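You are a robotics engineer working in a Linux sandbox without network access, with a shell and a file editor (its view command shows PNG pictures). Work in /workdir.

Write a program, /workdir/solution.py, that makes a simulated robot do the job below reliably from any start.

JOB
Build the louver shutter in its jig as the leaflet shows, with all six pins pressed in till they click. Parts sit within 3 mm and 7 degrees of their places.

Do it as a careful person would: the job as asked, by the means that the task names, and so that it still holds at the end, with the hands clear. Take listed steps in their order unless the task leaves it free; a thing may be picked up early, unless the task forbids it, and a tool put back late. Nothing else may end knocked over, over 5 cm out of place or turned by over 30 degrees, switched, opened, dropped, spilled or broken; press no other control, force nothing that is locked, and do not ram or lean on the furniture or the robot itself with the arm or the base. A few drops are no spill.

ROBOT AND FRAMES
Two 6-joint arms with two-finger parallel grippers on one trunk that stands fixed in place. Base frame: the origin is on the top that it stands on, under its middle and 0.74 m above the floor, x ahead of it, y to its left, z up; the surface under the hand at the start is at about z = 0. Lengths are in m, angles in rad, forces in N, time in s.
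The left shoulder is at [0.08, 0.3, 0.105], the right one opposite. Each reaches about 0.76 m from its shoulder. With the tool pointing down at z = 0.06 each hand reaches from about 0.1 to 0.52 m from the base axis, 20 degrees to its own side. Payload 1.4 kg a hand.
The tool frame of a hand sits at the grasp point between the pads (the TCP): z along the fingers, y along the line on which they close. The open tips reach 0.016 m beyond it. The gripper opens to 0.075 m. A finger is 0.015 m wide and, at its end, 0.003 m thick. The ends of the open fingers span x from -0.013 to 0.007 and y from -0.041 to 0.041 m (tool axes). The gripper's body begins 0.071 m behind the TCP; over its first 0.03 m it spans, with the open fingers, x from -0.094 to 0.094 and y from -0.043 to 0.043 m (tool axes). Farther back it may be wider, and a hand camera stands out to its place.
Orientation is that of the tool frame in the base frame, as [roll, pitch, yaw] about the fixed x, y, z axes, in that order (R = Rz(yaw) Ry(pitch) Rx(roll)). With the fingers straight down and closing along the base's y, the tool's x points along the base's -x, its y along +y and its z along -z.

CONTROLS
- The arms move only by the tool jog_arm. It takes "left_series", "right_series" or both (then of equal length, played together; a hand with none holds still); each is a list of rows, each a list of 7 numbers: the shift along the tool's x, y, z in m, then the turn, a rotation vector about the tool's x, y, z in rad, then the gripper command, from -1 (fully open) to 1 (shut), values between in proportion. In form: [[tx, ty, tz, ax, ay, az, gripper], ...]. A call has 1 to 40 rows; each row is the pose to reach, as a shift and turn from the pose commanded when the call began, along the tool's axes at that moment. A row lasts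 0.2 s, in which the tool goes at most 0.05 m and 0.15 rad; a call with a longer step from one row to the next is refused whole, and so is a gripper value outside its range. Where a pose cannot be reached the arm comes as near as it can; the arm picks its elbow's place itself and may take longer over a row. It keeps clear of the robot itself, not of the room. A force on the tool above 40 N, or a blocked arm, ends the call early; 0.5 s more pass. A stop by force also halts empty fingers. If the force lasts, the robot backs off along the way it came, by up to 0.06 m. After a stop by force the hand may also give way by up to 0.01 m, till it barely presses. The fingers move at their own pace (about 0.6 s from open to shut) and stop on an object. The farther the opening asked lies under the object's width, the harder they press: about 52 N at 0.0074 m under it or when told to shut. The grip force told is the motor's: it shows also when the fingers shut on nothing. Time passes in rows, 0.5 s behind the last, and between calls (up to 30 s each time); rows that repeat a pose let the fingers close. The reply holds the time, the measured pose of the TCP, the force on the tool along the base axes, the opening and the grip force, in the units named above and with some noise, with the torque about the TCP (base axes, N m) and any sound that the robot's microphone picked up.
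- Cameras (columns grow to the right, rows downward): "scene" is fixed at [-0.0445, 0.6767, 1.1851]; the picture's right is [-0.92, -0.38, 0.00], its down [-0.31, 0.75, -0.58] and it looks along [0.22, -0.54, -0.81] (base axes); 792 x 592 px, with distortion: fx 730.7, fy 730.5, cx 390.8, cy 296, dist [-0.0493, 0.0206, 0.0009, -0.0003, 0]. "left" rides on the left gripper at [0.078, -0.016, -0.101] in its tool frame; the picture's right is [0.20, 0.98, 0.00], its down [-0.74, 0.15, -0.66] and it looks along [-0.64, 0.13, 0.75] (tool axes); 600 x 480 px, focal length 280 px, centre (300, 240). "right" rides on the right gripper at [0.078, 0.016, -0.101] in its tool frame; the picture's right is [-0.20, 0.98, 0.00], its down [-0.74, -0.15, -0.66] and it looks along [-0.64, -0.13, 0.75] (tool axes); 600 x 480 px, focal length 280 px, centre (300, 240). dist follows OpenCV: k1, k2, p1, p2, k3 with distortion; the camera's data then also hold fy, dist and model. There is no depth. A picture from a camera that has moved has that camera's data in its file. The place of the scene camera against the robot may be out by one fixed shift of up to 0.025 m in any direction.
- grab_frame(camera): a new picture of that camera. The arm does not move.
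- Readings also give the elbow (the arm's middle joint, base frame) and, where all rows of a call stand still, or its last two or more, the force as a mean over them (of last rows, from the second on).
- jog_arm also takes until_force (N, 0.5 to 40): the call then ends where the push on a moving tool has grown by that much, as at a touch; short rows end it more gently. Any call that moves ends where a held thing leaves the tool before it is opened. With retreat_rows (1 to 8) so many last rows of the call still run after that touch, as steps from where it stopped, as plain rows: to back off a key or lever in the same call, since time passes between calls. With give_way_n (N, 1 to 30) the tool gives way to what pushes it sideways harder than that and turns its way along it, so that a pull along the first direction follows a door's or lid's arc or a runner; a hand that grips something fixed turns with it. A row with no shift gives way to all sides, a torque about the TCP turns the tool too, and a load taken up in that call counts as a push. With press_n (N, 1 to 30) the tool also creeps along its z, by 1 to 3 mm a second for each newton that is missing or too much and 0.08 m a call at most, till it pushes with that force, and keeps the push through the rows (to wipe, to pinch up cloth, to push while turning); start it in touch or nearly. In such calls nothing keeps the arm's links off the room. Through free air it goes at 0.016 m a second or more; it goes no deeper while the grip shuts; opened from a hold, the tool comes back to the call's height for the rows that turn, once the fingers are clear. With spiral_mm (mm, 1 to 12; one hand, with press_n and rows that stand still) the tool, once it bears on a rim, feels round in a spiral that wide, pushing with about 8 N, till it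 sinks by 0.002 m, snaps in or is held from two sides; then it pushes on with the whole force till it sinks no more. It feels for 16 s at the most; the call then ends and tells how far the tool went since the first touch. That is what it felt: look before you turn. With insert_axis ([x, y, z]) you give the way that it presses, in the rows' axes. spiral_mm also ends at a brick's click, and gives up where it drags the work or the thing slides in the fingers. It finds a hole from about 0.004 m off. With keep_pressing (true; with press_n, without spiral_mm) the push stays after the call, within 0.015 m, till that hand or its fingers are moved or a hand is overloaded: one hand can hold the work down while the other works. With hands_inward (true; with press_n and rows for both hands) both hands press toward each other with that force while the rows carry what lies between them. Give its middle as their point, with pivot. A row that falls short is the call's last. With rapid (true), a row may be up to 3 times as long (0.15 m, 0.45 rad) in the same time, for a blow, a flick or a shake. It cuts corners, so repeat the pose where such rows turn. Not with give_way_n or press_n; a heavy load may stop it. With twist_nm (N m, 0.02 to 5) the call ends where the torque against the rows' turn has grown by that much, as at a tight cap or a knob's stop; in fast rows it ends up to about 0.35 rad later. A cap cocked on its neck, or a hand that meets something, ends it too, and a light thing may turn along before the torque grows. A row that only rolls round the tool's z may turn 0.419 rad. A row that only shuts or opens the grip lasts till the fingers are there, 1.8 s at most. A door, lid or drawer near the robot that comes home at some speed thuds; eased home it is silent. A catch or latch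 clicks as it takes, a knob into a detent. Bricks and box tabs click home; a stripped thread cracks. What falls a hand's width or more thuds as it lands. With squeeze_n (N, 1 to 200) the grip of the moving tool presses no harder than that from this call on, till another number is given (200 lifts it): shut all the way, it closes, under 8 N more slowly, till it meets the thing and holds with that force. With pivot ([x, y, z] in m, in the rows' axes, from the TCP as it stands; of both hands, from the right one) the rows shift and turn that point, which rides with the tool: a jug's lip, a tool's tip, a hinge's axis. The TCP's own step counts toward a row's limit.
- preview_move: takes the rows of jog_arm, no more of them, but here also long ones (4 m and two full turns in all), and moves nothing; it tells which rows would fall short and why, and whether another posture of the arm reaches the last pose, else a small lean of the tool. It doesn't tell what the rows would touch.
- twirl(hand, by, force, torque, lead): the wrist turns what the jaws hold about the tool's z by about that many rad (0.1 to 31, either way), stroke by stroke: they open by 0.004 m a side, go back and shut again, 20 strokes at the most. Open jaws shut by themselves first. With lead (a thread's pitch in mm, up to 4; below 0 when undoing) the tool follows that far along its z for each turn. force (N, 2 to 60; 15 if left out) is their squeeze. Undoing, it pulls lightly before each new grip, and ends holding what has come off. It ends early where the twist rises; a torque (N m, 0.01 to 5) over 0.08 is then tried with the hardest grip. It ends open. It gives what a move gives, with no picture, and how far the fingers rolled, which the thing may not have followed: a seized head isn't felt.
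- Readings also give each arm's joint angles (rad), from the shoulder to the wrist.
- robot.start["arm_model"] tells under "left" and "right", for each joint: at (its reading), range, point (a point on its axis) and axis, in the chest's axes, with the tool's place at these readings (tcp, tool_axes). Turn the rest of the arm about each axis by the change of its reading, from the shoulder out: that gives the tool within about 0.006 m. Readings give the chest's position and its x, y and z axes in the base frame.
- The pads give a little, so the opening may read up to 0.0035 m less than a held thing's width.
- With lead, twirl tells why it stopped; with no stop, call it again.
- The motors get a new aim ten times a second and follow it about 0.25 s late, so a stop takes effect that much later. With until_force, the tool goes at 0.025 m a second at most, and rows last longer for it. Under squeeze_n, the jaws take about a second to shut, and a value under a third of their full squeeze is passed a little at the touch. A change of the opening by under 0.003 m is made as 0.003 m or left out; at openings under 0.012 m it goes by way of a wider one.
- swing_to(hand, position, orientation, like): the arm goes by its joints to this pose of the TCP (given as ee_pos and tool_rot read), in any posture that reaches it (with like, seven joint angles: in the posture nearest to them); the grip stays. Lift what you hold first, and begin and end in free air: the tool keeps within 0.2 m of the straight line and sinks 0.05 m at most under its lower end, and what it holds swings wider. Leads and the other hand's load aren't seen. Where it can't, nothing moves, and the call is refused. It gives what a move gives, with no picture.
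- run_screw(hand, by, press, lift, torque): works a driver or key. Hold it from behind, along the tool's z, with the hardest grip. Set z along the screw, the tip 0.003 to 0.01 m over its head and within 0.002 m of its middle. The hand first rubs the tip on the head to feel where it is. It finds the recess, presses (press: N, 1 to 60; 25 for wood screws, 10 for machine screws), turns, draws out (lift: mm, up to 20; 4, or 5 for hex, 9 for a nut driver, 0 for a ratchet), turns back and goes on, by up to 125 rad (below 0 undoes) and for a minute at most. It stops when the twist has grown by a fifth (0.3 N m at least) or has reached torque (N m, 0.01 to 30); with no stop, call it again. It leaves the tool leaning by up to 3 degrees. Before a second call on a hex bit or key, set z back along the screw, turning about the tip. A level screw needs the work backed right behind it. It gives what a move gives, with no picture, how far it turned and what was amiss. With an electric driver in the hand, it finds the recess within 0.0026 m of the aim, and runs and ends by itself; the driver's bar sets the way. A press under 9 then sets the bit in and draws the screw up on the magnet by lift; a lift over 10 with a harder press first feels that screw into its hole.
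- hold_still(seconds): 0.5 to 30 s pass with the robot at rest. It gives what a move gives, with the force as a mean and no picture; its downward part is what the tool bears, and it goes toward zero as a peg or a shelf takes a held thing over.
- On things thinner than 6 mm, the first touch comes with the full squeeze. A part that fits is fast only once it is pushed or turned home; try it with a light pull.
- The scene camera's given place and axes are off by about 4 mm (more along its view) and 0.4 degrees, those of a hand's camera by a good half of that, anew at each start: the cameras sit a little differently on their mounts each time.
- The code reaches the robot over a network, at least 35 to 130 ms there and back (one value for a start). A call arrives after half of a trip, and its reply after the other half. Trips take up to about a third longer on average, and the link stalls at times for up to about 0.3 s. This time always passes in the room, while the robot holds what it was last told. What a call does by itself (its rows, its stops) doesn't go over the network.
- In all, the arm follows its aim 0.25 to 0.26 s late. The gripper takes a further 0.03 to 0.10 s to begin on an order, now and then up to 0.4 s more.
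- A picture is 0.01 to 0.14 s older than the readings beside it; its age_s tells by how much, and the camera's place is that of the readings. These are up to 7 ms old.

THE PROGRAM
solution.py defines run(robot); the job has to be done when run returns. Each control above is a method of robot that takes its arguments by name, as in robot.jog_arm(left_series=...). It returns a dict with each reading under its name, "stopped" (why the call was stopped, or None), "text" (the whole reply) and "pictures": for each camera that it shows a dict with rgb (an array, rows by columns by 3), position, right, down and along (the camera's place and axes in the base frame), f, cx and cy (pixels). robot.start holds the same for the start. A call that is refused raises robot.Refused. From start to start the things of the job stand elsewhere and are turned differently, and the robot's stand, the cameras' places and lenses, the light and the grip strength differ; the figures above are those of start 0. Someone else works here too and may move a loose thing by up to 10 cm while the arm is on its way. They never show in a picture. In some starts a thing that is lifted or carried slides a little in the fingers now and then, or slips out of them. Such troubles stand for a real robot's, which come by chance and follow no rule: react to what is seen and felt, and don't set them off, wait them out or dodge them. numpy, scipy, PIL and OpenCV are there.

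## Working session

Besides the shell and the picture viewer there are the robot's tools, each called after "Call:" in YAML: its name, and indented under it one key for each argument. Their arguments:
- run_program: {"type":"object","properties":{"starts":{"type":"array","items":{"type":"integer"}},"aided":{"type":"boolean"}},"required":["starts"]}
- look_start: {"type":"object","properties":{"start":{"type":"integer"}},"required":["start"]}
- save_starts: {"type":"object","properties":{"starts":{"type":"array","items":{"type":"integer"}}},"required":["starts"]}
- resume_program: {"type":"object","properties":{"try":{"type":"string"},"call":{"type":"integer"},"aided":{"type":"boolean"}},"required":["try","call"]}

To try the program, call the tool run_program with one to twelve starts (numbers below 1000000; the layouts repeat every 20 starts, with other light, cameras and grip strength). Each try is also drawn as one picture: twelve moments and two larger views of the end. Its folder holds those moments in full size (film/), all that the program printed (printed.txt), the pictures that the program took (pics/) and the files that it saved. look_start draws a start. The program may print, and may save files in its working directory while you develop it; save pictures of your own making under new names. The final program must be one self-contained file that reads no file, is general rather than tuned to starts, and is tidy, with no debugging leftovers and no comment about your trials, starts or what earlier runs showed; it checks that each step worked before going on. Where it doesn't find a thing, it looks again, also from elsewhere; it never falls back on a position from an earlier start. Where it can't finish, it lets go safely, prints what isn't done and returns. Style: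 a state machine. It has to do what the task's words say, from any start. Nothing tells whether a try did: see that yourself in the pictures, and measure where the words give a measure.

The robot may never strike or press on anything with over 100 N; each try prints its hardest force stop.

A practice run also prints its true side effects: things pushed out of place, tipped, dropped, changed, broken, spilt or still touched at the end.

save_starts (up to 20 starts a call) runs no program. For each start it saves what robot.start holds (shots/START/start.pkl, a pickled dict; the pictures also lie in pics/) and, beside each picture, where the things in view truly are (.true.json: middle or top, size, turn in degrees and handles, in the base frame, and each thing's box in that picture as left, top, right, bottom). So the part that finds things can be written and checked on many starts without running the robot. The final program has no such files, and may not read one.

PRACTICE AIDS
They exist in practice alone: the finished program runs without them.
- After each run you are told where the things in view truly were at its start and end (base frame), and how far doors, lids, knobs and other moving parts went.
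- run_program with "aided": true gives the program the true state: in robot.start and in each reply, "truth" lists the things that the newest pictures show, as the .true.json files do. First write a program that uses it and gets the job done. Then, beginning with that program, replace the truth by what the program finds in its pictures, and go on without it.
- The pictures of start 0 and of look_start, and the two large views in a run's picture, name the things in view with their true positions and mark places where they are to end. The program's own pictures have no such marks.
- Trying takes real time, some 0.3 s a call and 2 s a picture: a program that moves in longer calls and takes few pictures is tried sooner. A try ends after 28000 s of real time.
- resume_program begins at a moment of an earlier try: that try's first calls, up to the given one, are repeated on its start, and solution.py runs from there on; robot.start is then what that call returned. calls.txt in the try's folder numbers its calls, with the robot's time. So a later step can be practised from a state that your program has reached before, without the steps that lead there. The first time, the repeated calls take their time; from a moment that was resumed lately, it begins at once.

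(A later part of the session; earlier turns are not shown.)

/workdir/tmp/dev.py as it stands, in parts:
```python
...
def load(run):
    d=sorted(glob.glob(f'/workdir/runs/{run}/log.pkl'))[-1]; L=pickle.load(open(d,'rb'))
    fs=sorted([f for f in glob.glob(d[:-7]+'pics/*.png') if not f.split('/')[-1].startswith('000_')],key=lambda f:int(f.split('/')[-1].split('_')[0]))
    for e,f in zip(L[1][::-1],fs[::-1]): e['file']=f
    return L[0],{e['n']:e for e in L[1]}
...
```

```bash
cd /workdir; cat > tmp/pins_end.py <<'E'
import glob, json, numpy as np
from PIL import Image, ImageDraw
jy = {80:-0.055,81:0.045,82:0.045,83:0.045,84:0.045,85:0.045,86:0.095}
for s in jy:
    c=[l.split() for l in open(f'runs/034_start{s}/calls.txt')]
    t=np.array([float(x[1]) for x in c]); k=[x[3] for x in c]; d=np.diff(t,prepend=0)
    out=[]
    for i in range(3,len(c)-3):
        if all(x=='jog_arm' for x in k[i-1:i+3]) and d[i-1]>2.5 and d[i]<1.3 and 0.9<d[i+1]<2.0 and 1.5<d[i+2]<2.4 and t[i]>0.45*t[-1]:
            out.append(f"{i+1}@{t[i]:.0f}[" + " ".join(f"{k[j][0]}{d[j]:.1f}" for j in range(i+3,min(i+7,len(c))))+"]")
    print(s,len(out)); print("   "+"\n   ".join(out))
# latest hand picture that shows each of the six pin seats, cropped
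W=Image.new('RGB',(6*200,7*150)); D=ImageDraw.Draw(W)
for r,(s,y0) in enumerate(jy.items()):
    fs=sorted(glob.glob(f'runs/034_start{s}/pics/*_left.png')+glob.glob(f'runs/034_start{s}/pics/*_right.png'))[::-1]
    for q,(x,dy) in enumerate([(x,dy) for dy in (-0.17,0,0.17) for x in (0.2,0.368)]):
        p=np.array([x,y0+dy,0.053])
        for f in fs:
            try: j=json.load(open(f[:-3]+'json'))
            except Exception: continue
            v=p-j['position']; z=v@j['along']
            if z<0.05 or np.linalg.norm(v)>0.42: continue
            u=300+j['f']*(v@j['right'])/z; w=240+j['f']*(v@j['down'])/z
            if 15<u<585 and 15<w<250:
                im=Image.open(f).crop((int(u-50),int(w-37),int(u+50),int(w+38))).resize((200,150),Image.LANCZOS)
                W.paste(im,(q*200,r*150)); D.text((q*200+2,r*150+2),f"{s} {f.split('/')[-1][:5]}",fill=(255,255,0)); break
W.save('tmp/pins_034.png')
E
python3 tmp/pins_end.py
```

```text
80 7
   428@1169[j4.2 g0.2 j6.5 g0.2]
   472@1296[j2.7 g0.2 j5.8 g0.2]
   507@1390[j3.7 j5.1 g0.2 j7.6]
   541@1486[j4.2 j2.3 g0.2 j5.8]
   562@1539[j0.8 j4.2 j3.9 g0.2]
   582@1596[j4.8 j3.3 g0.2 j4.5]
   634@1734[j4.8]
81 7
   432@1187[j6.5 j3.5 g0.3 j6.7]
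   467@1287[j3.9 j3.3 g0.3 j6.2]
   504@1385[j4.6 j2.7 g0.2 j5.8]
   552@1511[j5.3 j6.7 g0.3 j6.2]
   559@1534[g0.3 j9.4 g0.3 j7.8]
   581@1593[j6.9 g0.3 j4.2 j3.3]
   676@1863[j4.7]
82 6
   442@1191[j4.4 g0.3 j5.5 j3.0]
   509@1373[j5.3 g0.2 j7.2 j3.0]
   544@1472[j6.2 j2.9 g0.2 j6.8]
   581@1572[j7.9 j4.2 g0.3 j7.8]
   618@1679[g0.3 j2.8 g0.2 j4.2]
   689@1888[j4.6]
83 9
   369@984[j0.7 j4.4 j6.1 g0.2]
   384@1026[j3.7 g0.2 j6.5 j2.9]
   418@1119[j6.3 j3.1 g0.2 j9.7]
   438@1178[j0.8 j3.8 j4.0 g0.2]
   452@1214[j3.7 j4.0 g0.2 j7.3]
   476@1281[j0.7 j3.2 j6.5 g0.2]
   490@1318[j15.6 j5.8 g0.2 j3.7]
   557@1532[j14.1 j3.2 g0.2 j4.0]
   600@1666[j4.6]
84 4
   452@1265[j6.1 g0.3 j6.6 j3.1]
   520@1457[j7.3 j3.1 g0.3 j5.7]
   590@1649[j12.6 j2.6 g0.3 j8.0]
   716@2012[j4.7]
85 10
   285@757[g0.2 j5.2 g0.2 j5.2]
   379@1004[j0.8 j4.2 j5.4 g0.2]
   396@1052[j4.2 g0.2 j5.7 g0.2]
   432@1147[j6.3 j3.2 g0.2 j5.8]
   466@1235[j3.6 j2.2 g0.2 j7.4]
   501@1330[j3.5 j3.4 g0.3 j6.8]
   538@1429[j5.0 j6.5 g0.2 j5.7]
   558@1484[j0.7 j7.7 j3.4 g0.2]
   571@1520[j0.8 j5.2 j4.4 g0.2]
   586@1564[j4.7]
86 7
   383@1034[j6.4 j3.8 g0.3 j7.6]
   419@1139[j6.4 j1.9 g0.2 j5.7]
   453@1226[j3.7 j5.3 g0.2 j6.6]
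   475@1288[j0.8 j4.2 j4.6 g0.2]
   489@1325[j3.6 j5.5 g0.2 j5.6]
   525@1424[j6.5 j5.0 g0.3 j4.1]
   566@1544[j4.6]
```

View /workdir/tmp/pins_034.png

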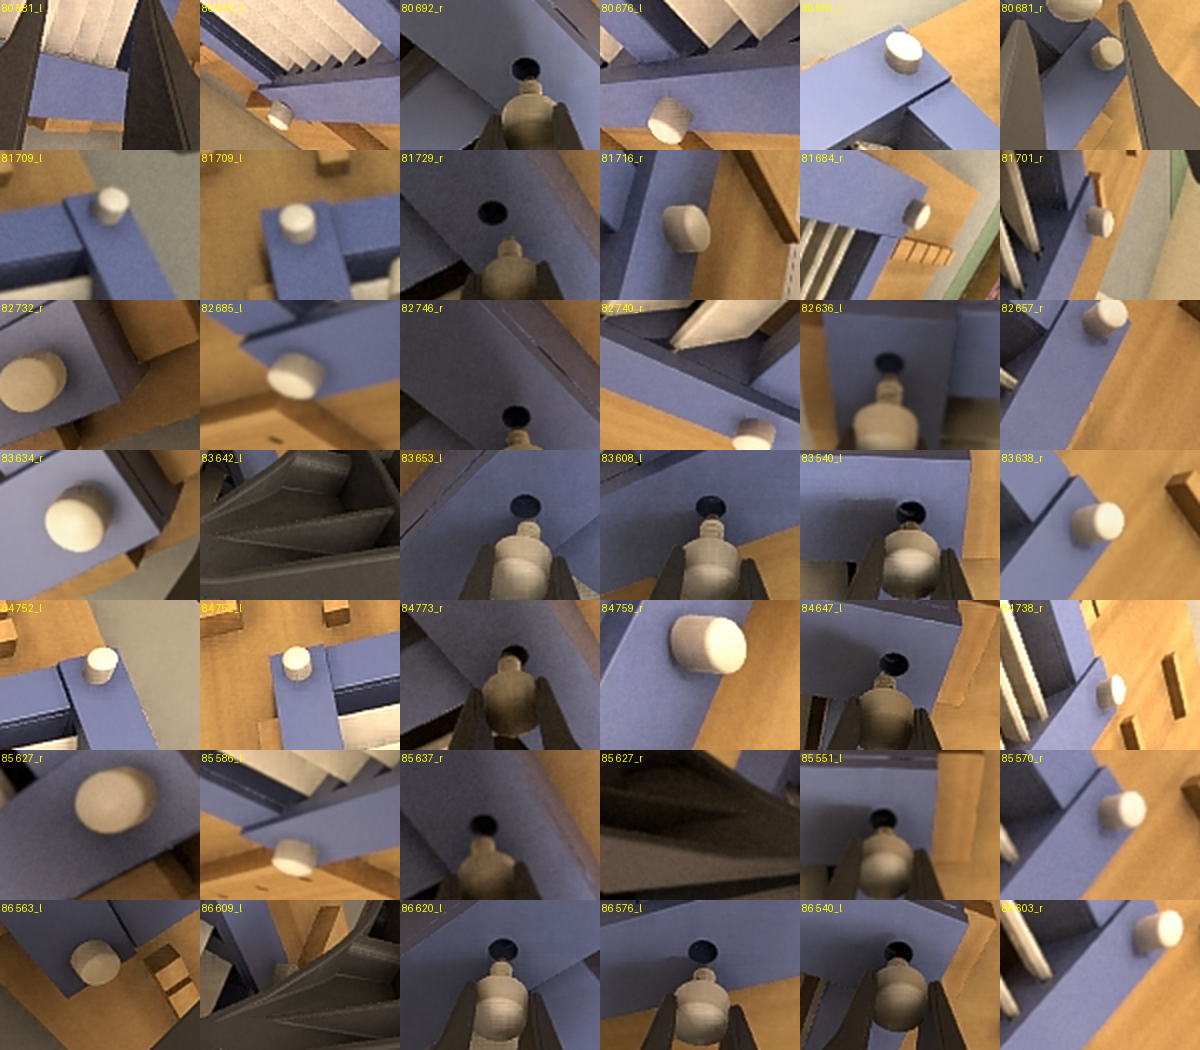

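```bash
cd /workdir; python3 - <<'E'
from PIL import Image, ImageDraw
import glob
W=Image.new('RGB',(4*480,2*400)); D=ImageDraw.Draw(W)
for i,s in enumerate(range(80,87)):
    im=Image.open(sorted(glob.glob(f'runs/034_start{s}/film/*'))[-1]).convert('RGB')
    w,h=im.size
    W.paste(im.crop((int(.2*w),int(.15*h),int(.9*w),int(.93*h))).resize((480,400),Image.LANCZOS),((i%4)*480,(i//4)*400)); D.text(((i%4)*480+3,(i//4)*400+3),str(s),fill=(255,255,0))
W.save('tmp/ends_034.png')
E
show(){ awk -v a=$2 -v b=$3 '{d=$2-p;p=$2; if($1>=a&&$1<=b) printf "%s%.1f ", substr($4,1,1), d}' runs/034_start$1/calls.txt; echo; }; echo 84; show 84 452 719; echo 82; show 82 600 640; echo 81; show 81 385 440; show 81 505 679
```

```text
84
j0.9 j1.2 j1.8 j6.1 g0.3 j6.6 j3.1 g0.2 j7.7 j1.4 j2.1 g0.2 j4.4 g0.3 j8.2 g0.3 j4.3 j3.1 j3.0 j3.1 g0.3 j4.1 j1.4 j1.5 j2.2 j0.9 j4.7 j3.9 g0.3 j4.2 g0.3 j4.5 j3.1 g0.3 j4.1 j1.4 j1.4 j2.3 j0.8 j8.8 j2.0 g0.5 j8.7 g0.3 j4.6 j3.0 j3.0 j3.1 g0.3 j4.0 j1.5 j1.4 j2.3 j0.8 j4.3 j5.0 g0.3 j3.9 j3.1 j3.0 g0.3 j3.3 j4.2 j5.4 j3.4 j3.6 j3.9 j4.0 j0.8 j1.5 j1.8 j7.3 j3.1 g0.3 j5.7 j3.0 g0.3 j6.6 j1.4 j2.1 g0.2 j6.9 g0.3 j6.4 g0.3 j4.7 j3.1 g0.3 j4.1 j1.4 j1.4 j2.3 j0.8 j3.9 j4.1 g0.2 j4.0 j3.1 g0.3 j4.7 j3.7 j3.8 j3.9 j4.0 j0.8 j2.3 j1.8 j5.3 j3.3 g0.3 j6.8 j3.1 g0.3 j4.8 j1.5 j2.0 g0.3 j5.1 g0.2 j4.0 g0.3 j4.5 j3.1 g0.2 j4.1 j1.4 j1.3 j2.2 j0.8 j5.9 j4.8 g0.4 j4.0 g0.4 j4.7 j3.4 j3.7 j3.6 j0.8 j1.5 j1.8 j12.6 j2.6 g0.3 j8.0 g0.2 j4.9 j1.4 j2.1 g0.3 j4.7 g0.2 j5.3 j1.5 j2.2 j1.1 j1.0 j1.5 j1.9 g0.3 j3.1 j1.0 j1.7 j1.5 g0.3 j6.4 j3.0 g0.3 j7.3 j1.4 j2.1 g0.2 j5.7 g0.3 j8.4 g0.3 j4.4 j3.0 j3.1 j3.0 g0.3 j3.9 j1.4 j1.5 j2.2 j0.8 j3.9 j6.1 g0.3 j4.0 j3.0 j3.0 j3.0 g0.3 j3.4 j4.5 j3.6 j3.9 j3.8 j0.9 j2.3 j1.8 j9.2 j3.3 g0.3 j4.1 j7.0 j2.5 j1.6 g0.5 j4.4 g0.3 j6.2 j3.1 j3.1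 g0.2 j7.7 j1.5 j2.0 g0.3 j6.3 g0.3 j8.8 g0.2 j4.6 j3.0 g0.3 j4.1 j1.4 j1.5 j2.2 j0.8 j3.5 j9.2 j2.5 g0.3 j6.0 g0.3 j4.5 j3.1 j3.0 j3.0 g0.3 j4.1 j1.4 j1.5 j2.2 j0.8 j4.5 j5.9 g0.3 j4.0 j3.1 j3.1 j3.0 g0.3 j3.3 j3.0 j4.3 j5.3 j3.7 j3.8 j3.9 j4.0 j0.8 j1.3 j1.8 j4.7 
82
g0.2 j4.1 j1.4 j1.4 j2.2 j0.8 j3.9 j2.2 g0.3 j4.0 g0.2 j4.7 j3.4 j3.6 j3.8 j4.1 j4.2 j4.6 j0.8 j1.2 j1.8 g0.3 j2.8 g0.2 j4.2 j4.0 j3.8 j4.0 j0.8 j1.6 j10.9 j2.5 g0.2 j4.1 j3.0 j6.8 j2.4 j1.6 g0.3 j8.5 g0.3 
81
j1.4 j1.4 j2.3 j0.8 j6.9 j4.5 g0.3 j3.8 g0.3 j4.9 j3.6 j3.9 j3.8 j3.9 j0.8 j2.1 j1.8 j4.4 g0.3 j5.6 g0.3 j6.5 j1.4 j2.0 g0.3 j5.6 g0.3 j6.1 g0.2 j4.6 j3.1 g0.3 j4.0 j1.5 j1.4 j2.3 j0.8 j4.3 j2.9 g0.3 j3.9 g0.3 j4.7 j3.7 j3.8 j4.1 j4.2 j0.9 j1.4 j1.9 j6.5 j3.5 g0.3 j6.7 g0.3 j7.3 
j1.4 j1.9 j4.6 j2.7 g0.2 j5.8 j3.0 j3.1 g0.3 j6.5 j1.5 j1.4 j1.9 j1.0 j1.0 j1.5 j5.0 g0.3 j6.4 j3.1 j3.0 g0.3 j4.9 j1.5 j2.0 g0.3 j5.1 g0.3 j5.0 g0.3 j4.6 g0.3 j4.1 j1.4 j1.5 j2.2 j0.9 j4.9 j5.9 g0.3 j3.9 g0.3 j4.8 j3.7 j3.9 j3.8 j4.0 j0.9 j1.4 j1.9 j5.3 j6.7 g0.3 j6.2 j1.0 j1.1 j2.3 g0.3 j9.4 g0.3 j7.8 j1.0 h1.5 j1.4 j1.9 j1.0 j1.1 j1.6 j9.6 g0.3 j4.0 j1.0 j1.5 j6.2 g0.3 j3.9 j1.0 j1.0 j1.7 j6.9 g0.3 j4.2 j3.3 j3.3 j3.2 j7.1 j2.6 j1.4 g0.3 j6.1 g0.3 j5.6 j3.1 j3.0 j3.1 g0.3 j7.1 j1.0 h1.4 j1.5 j1.8 j1.0 j1.1 j1.4 j10.5 j1.0 g0.2 j7.7 j3.1 j3.0 j3.1 g0.3 j8.7 j1.4 j2.1 g0.3 j6.7 g0.3 j5.0 g0.3 j4.7 j3.3 j3.0 j3.1 g0.3 j4.1 j1.4 j1.5 j2.2 j0.9 j4.2 j3.0 g0.3 j5.9 g0.3 j4.3 j2.0 j1.1 j1.0 j5.7 j3.0 g0.3 j5.4 g0.3 j4.4 j3.0 j3.3 j3.0 g0.3 j4.1 j1.4 j1.5 j2.2 j0.8 j4.9 j5.6 g0.3 j4.2 j3.2 j3.2 j3.3 g0.3 j3.5 j3.0 j3.1 j3.0 j4.5 j3.6 j3.9 j4.1 j4.0 j0.8 j1.5 j1.8 j4.7 
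```

View /workdir/tmp/ends_034.png

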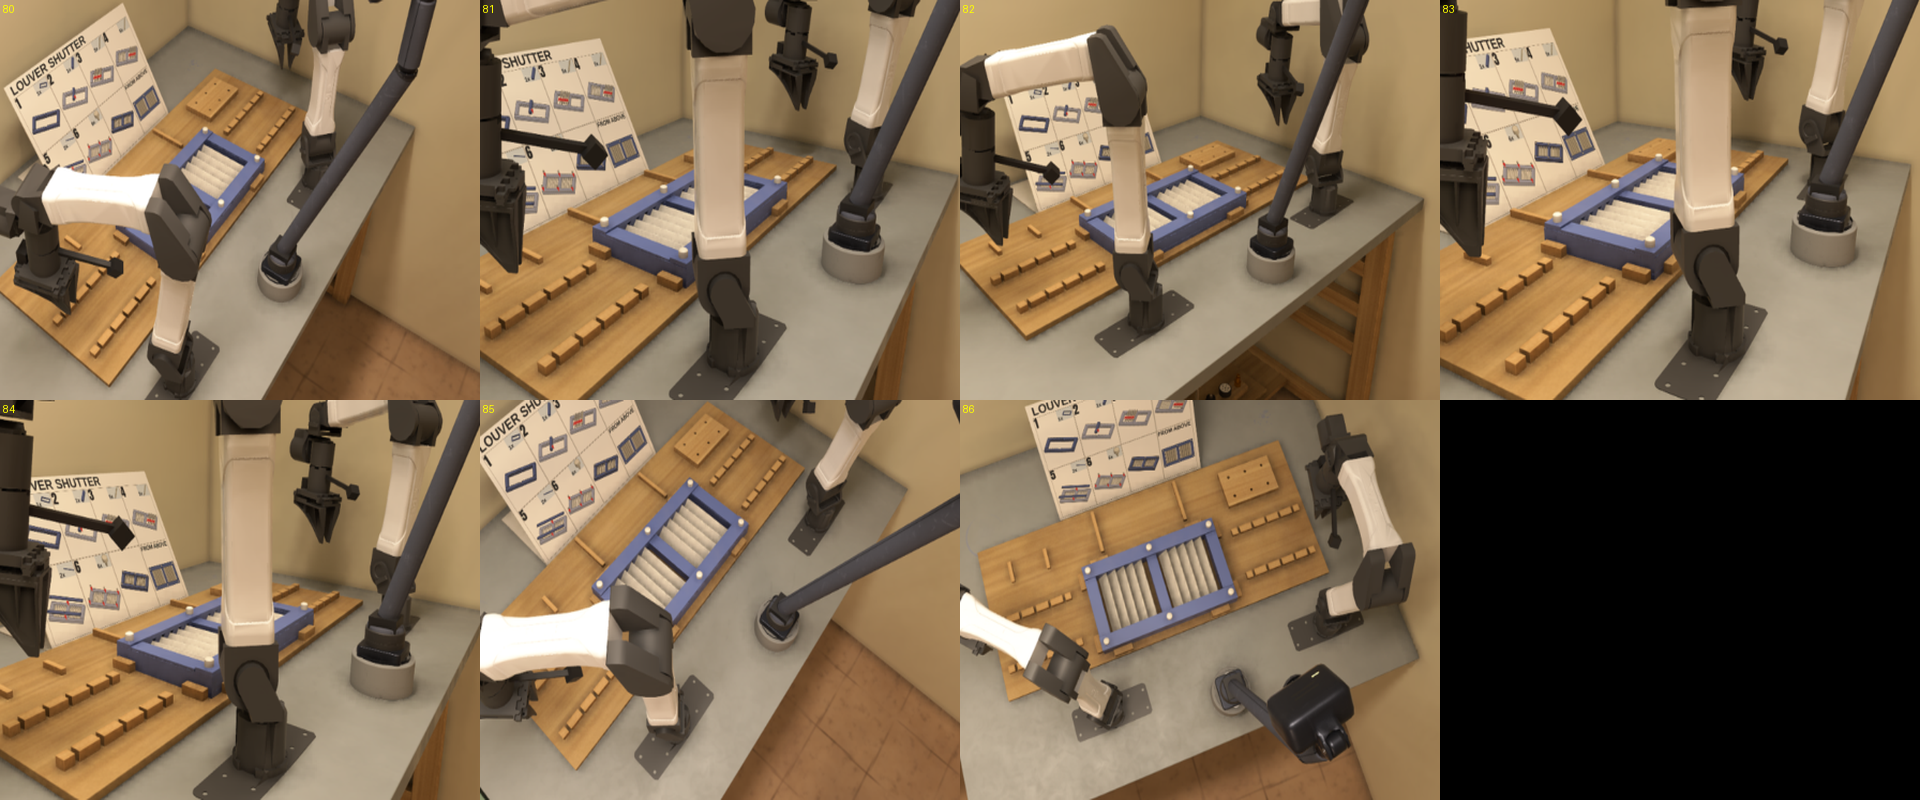

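```bash
cd /workdir; cmp solution.py runs/034_start86/solution.py && echo same; grep -n -E "open\(|pickle|truth|np\.load|imread|imwrite|\.save\(" solution.py; grep -n -E "^(import|from) " solution.py
```

```text
same
6:import time
7:from contextlib import contextmanager
8:from copy import copy
9:from functools import lru_cache
10:from itertools import product
12:import cv2
13:import numpy as np
14:from scipy.ndimage import gaussian_filter1d, maximum_filter1d
15:from scipy.spatial.transform import Rotation
```

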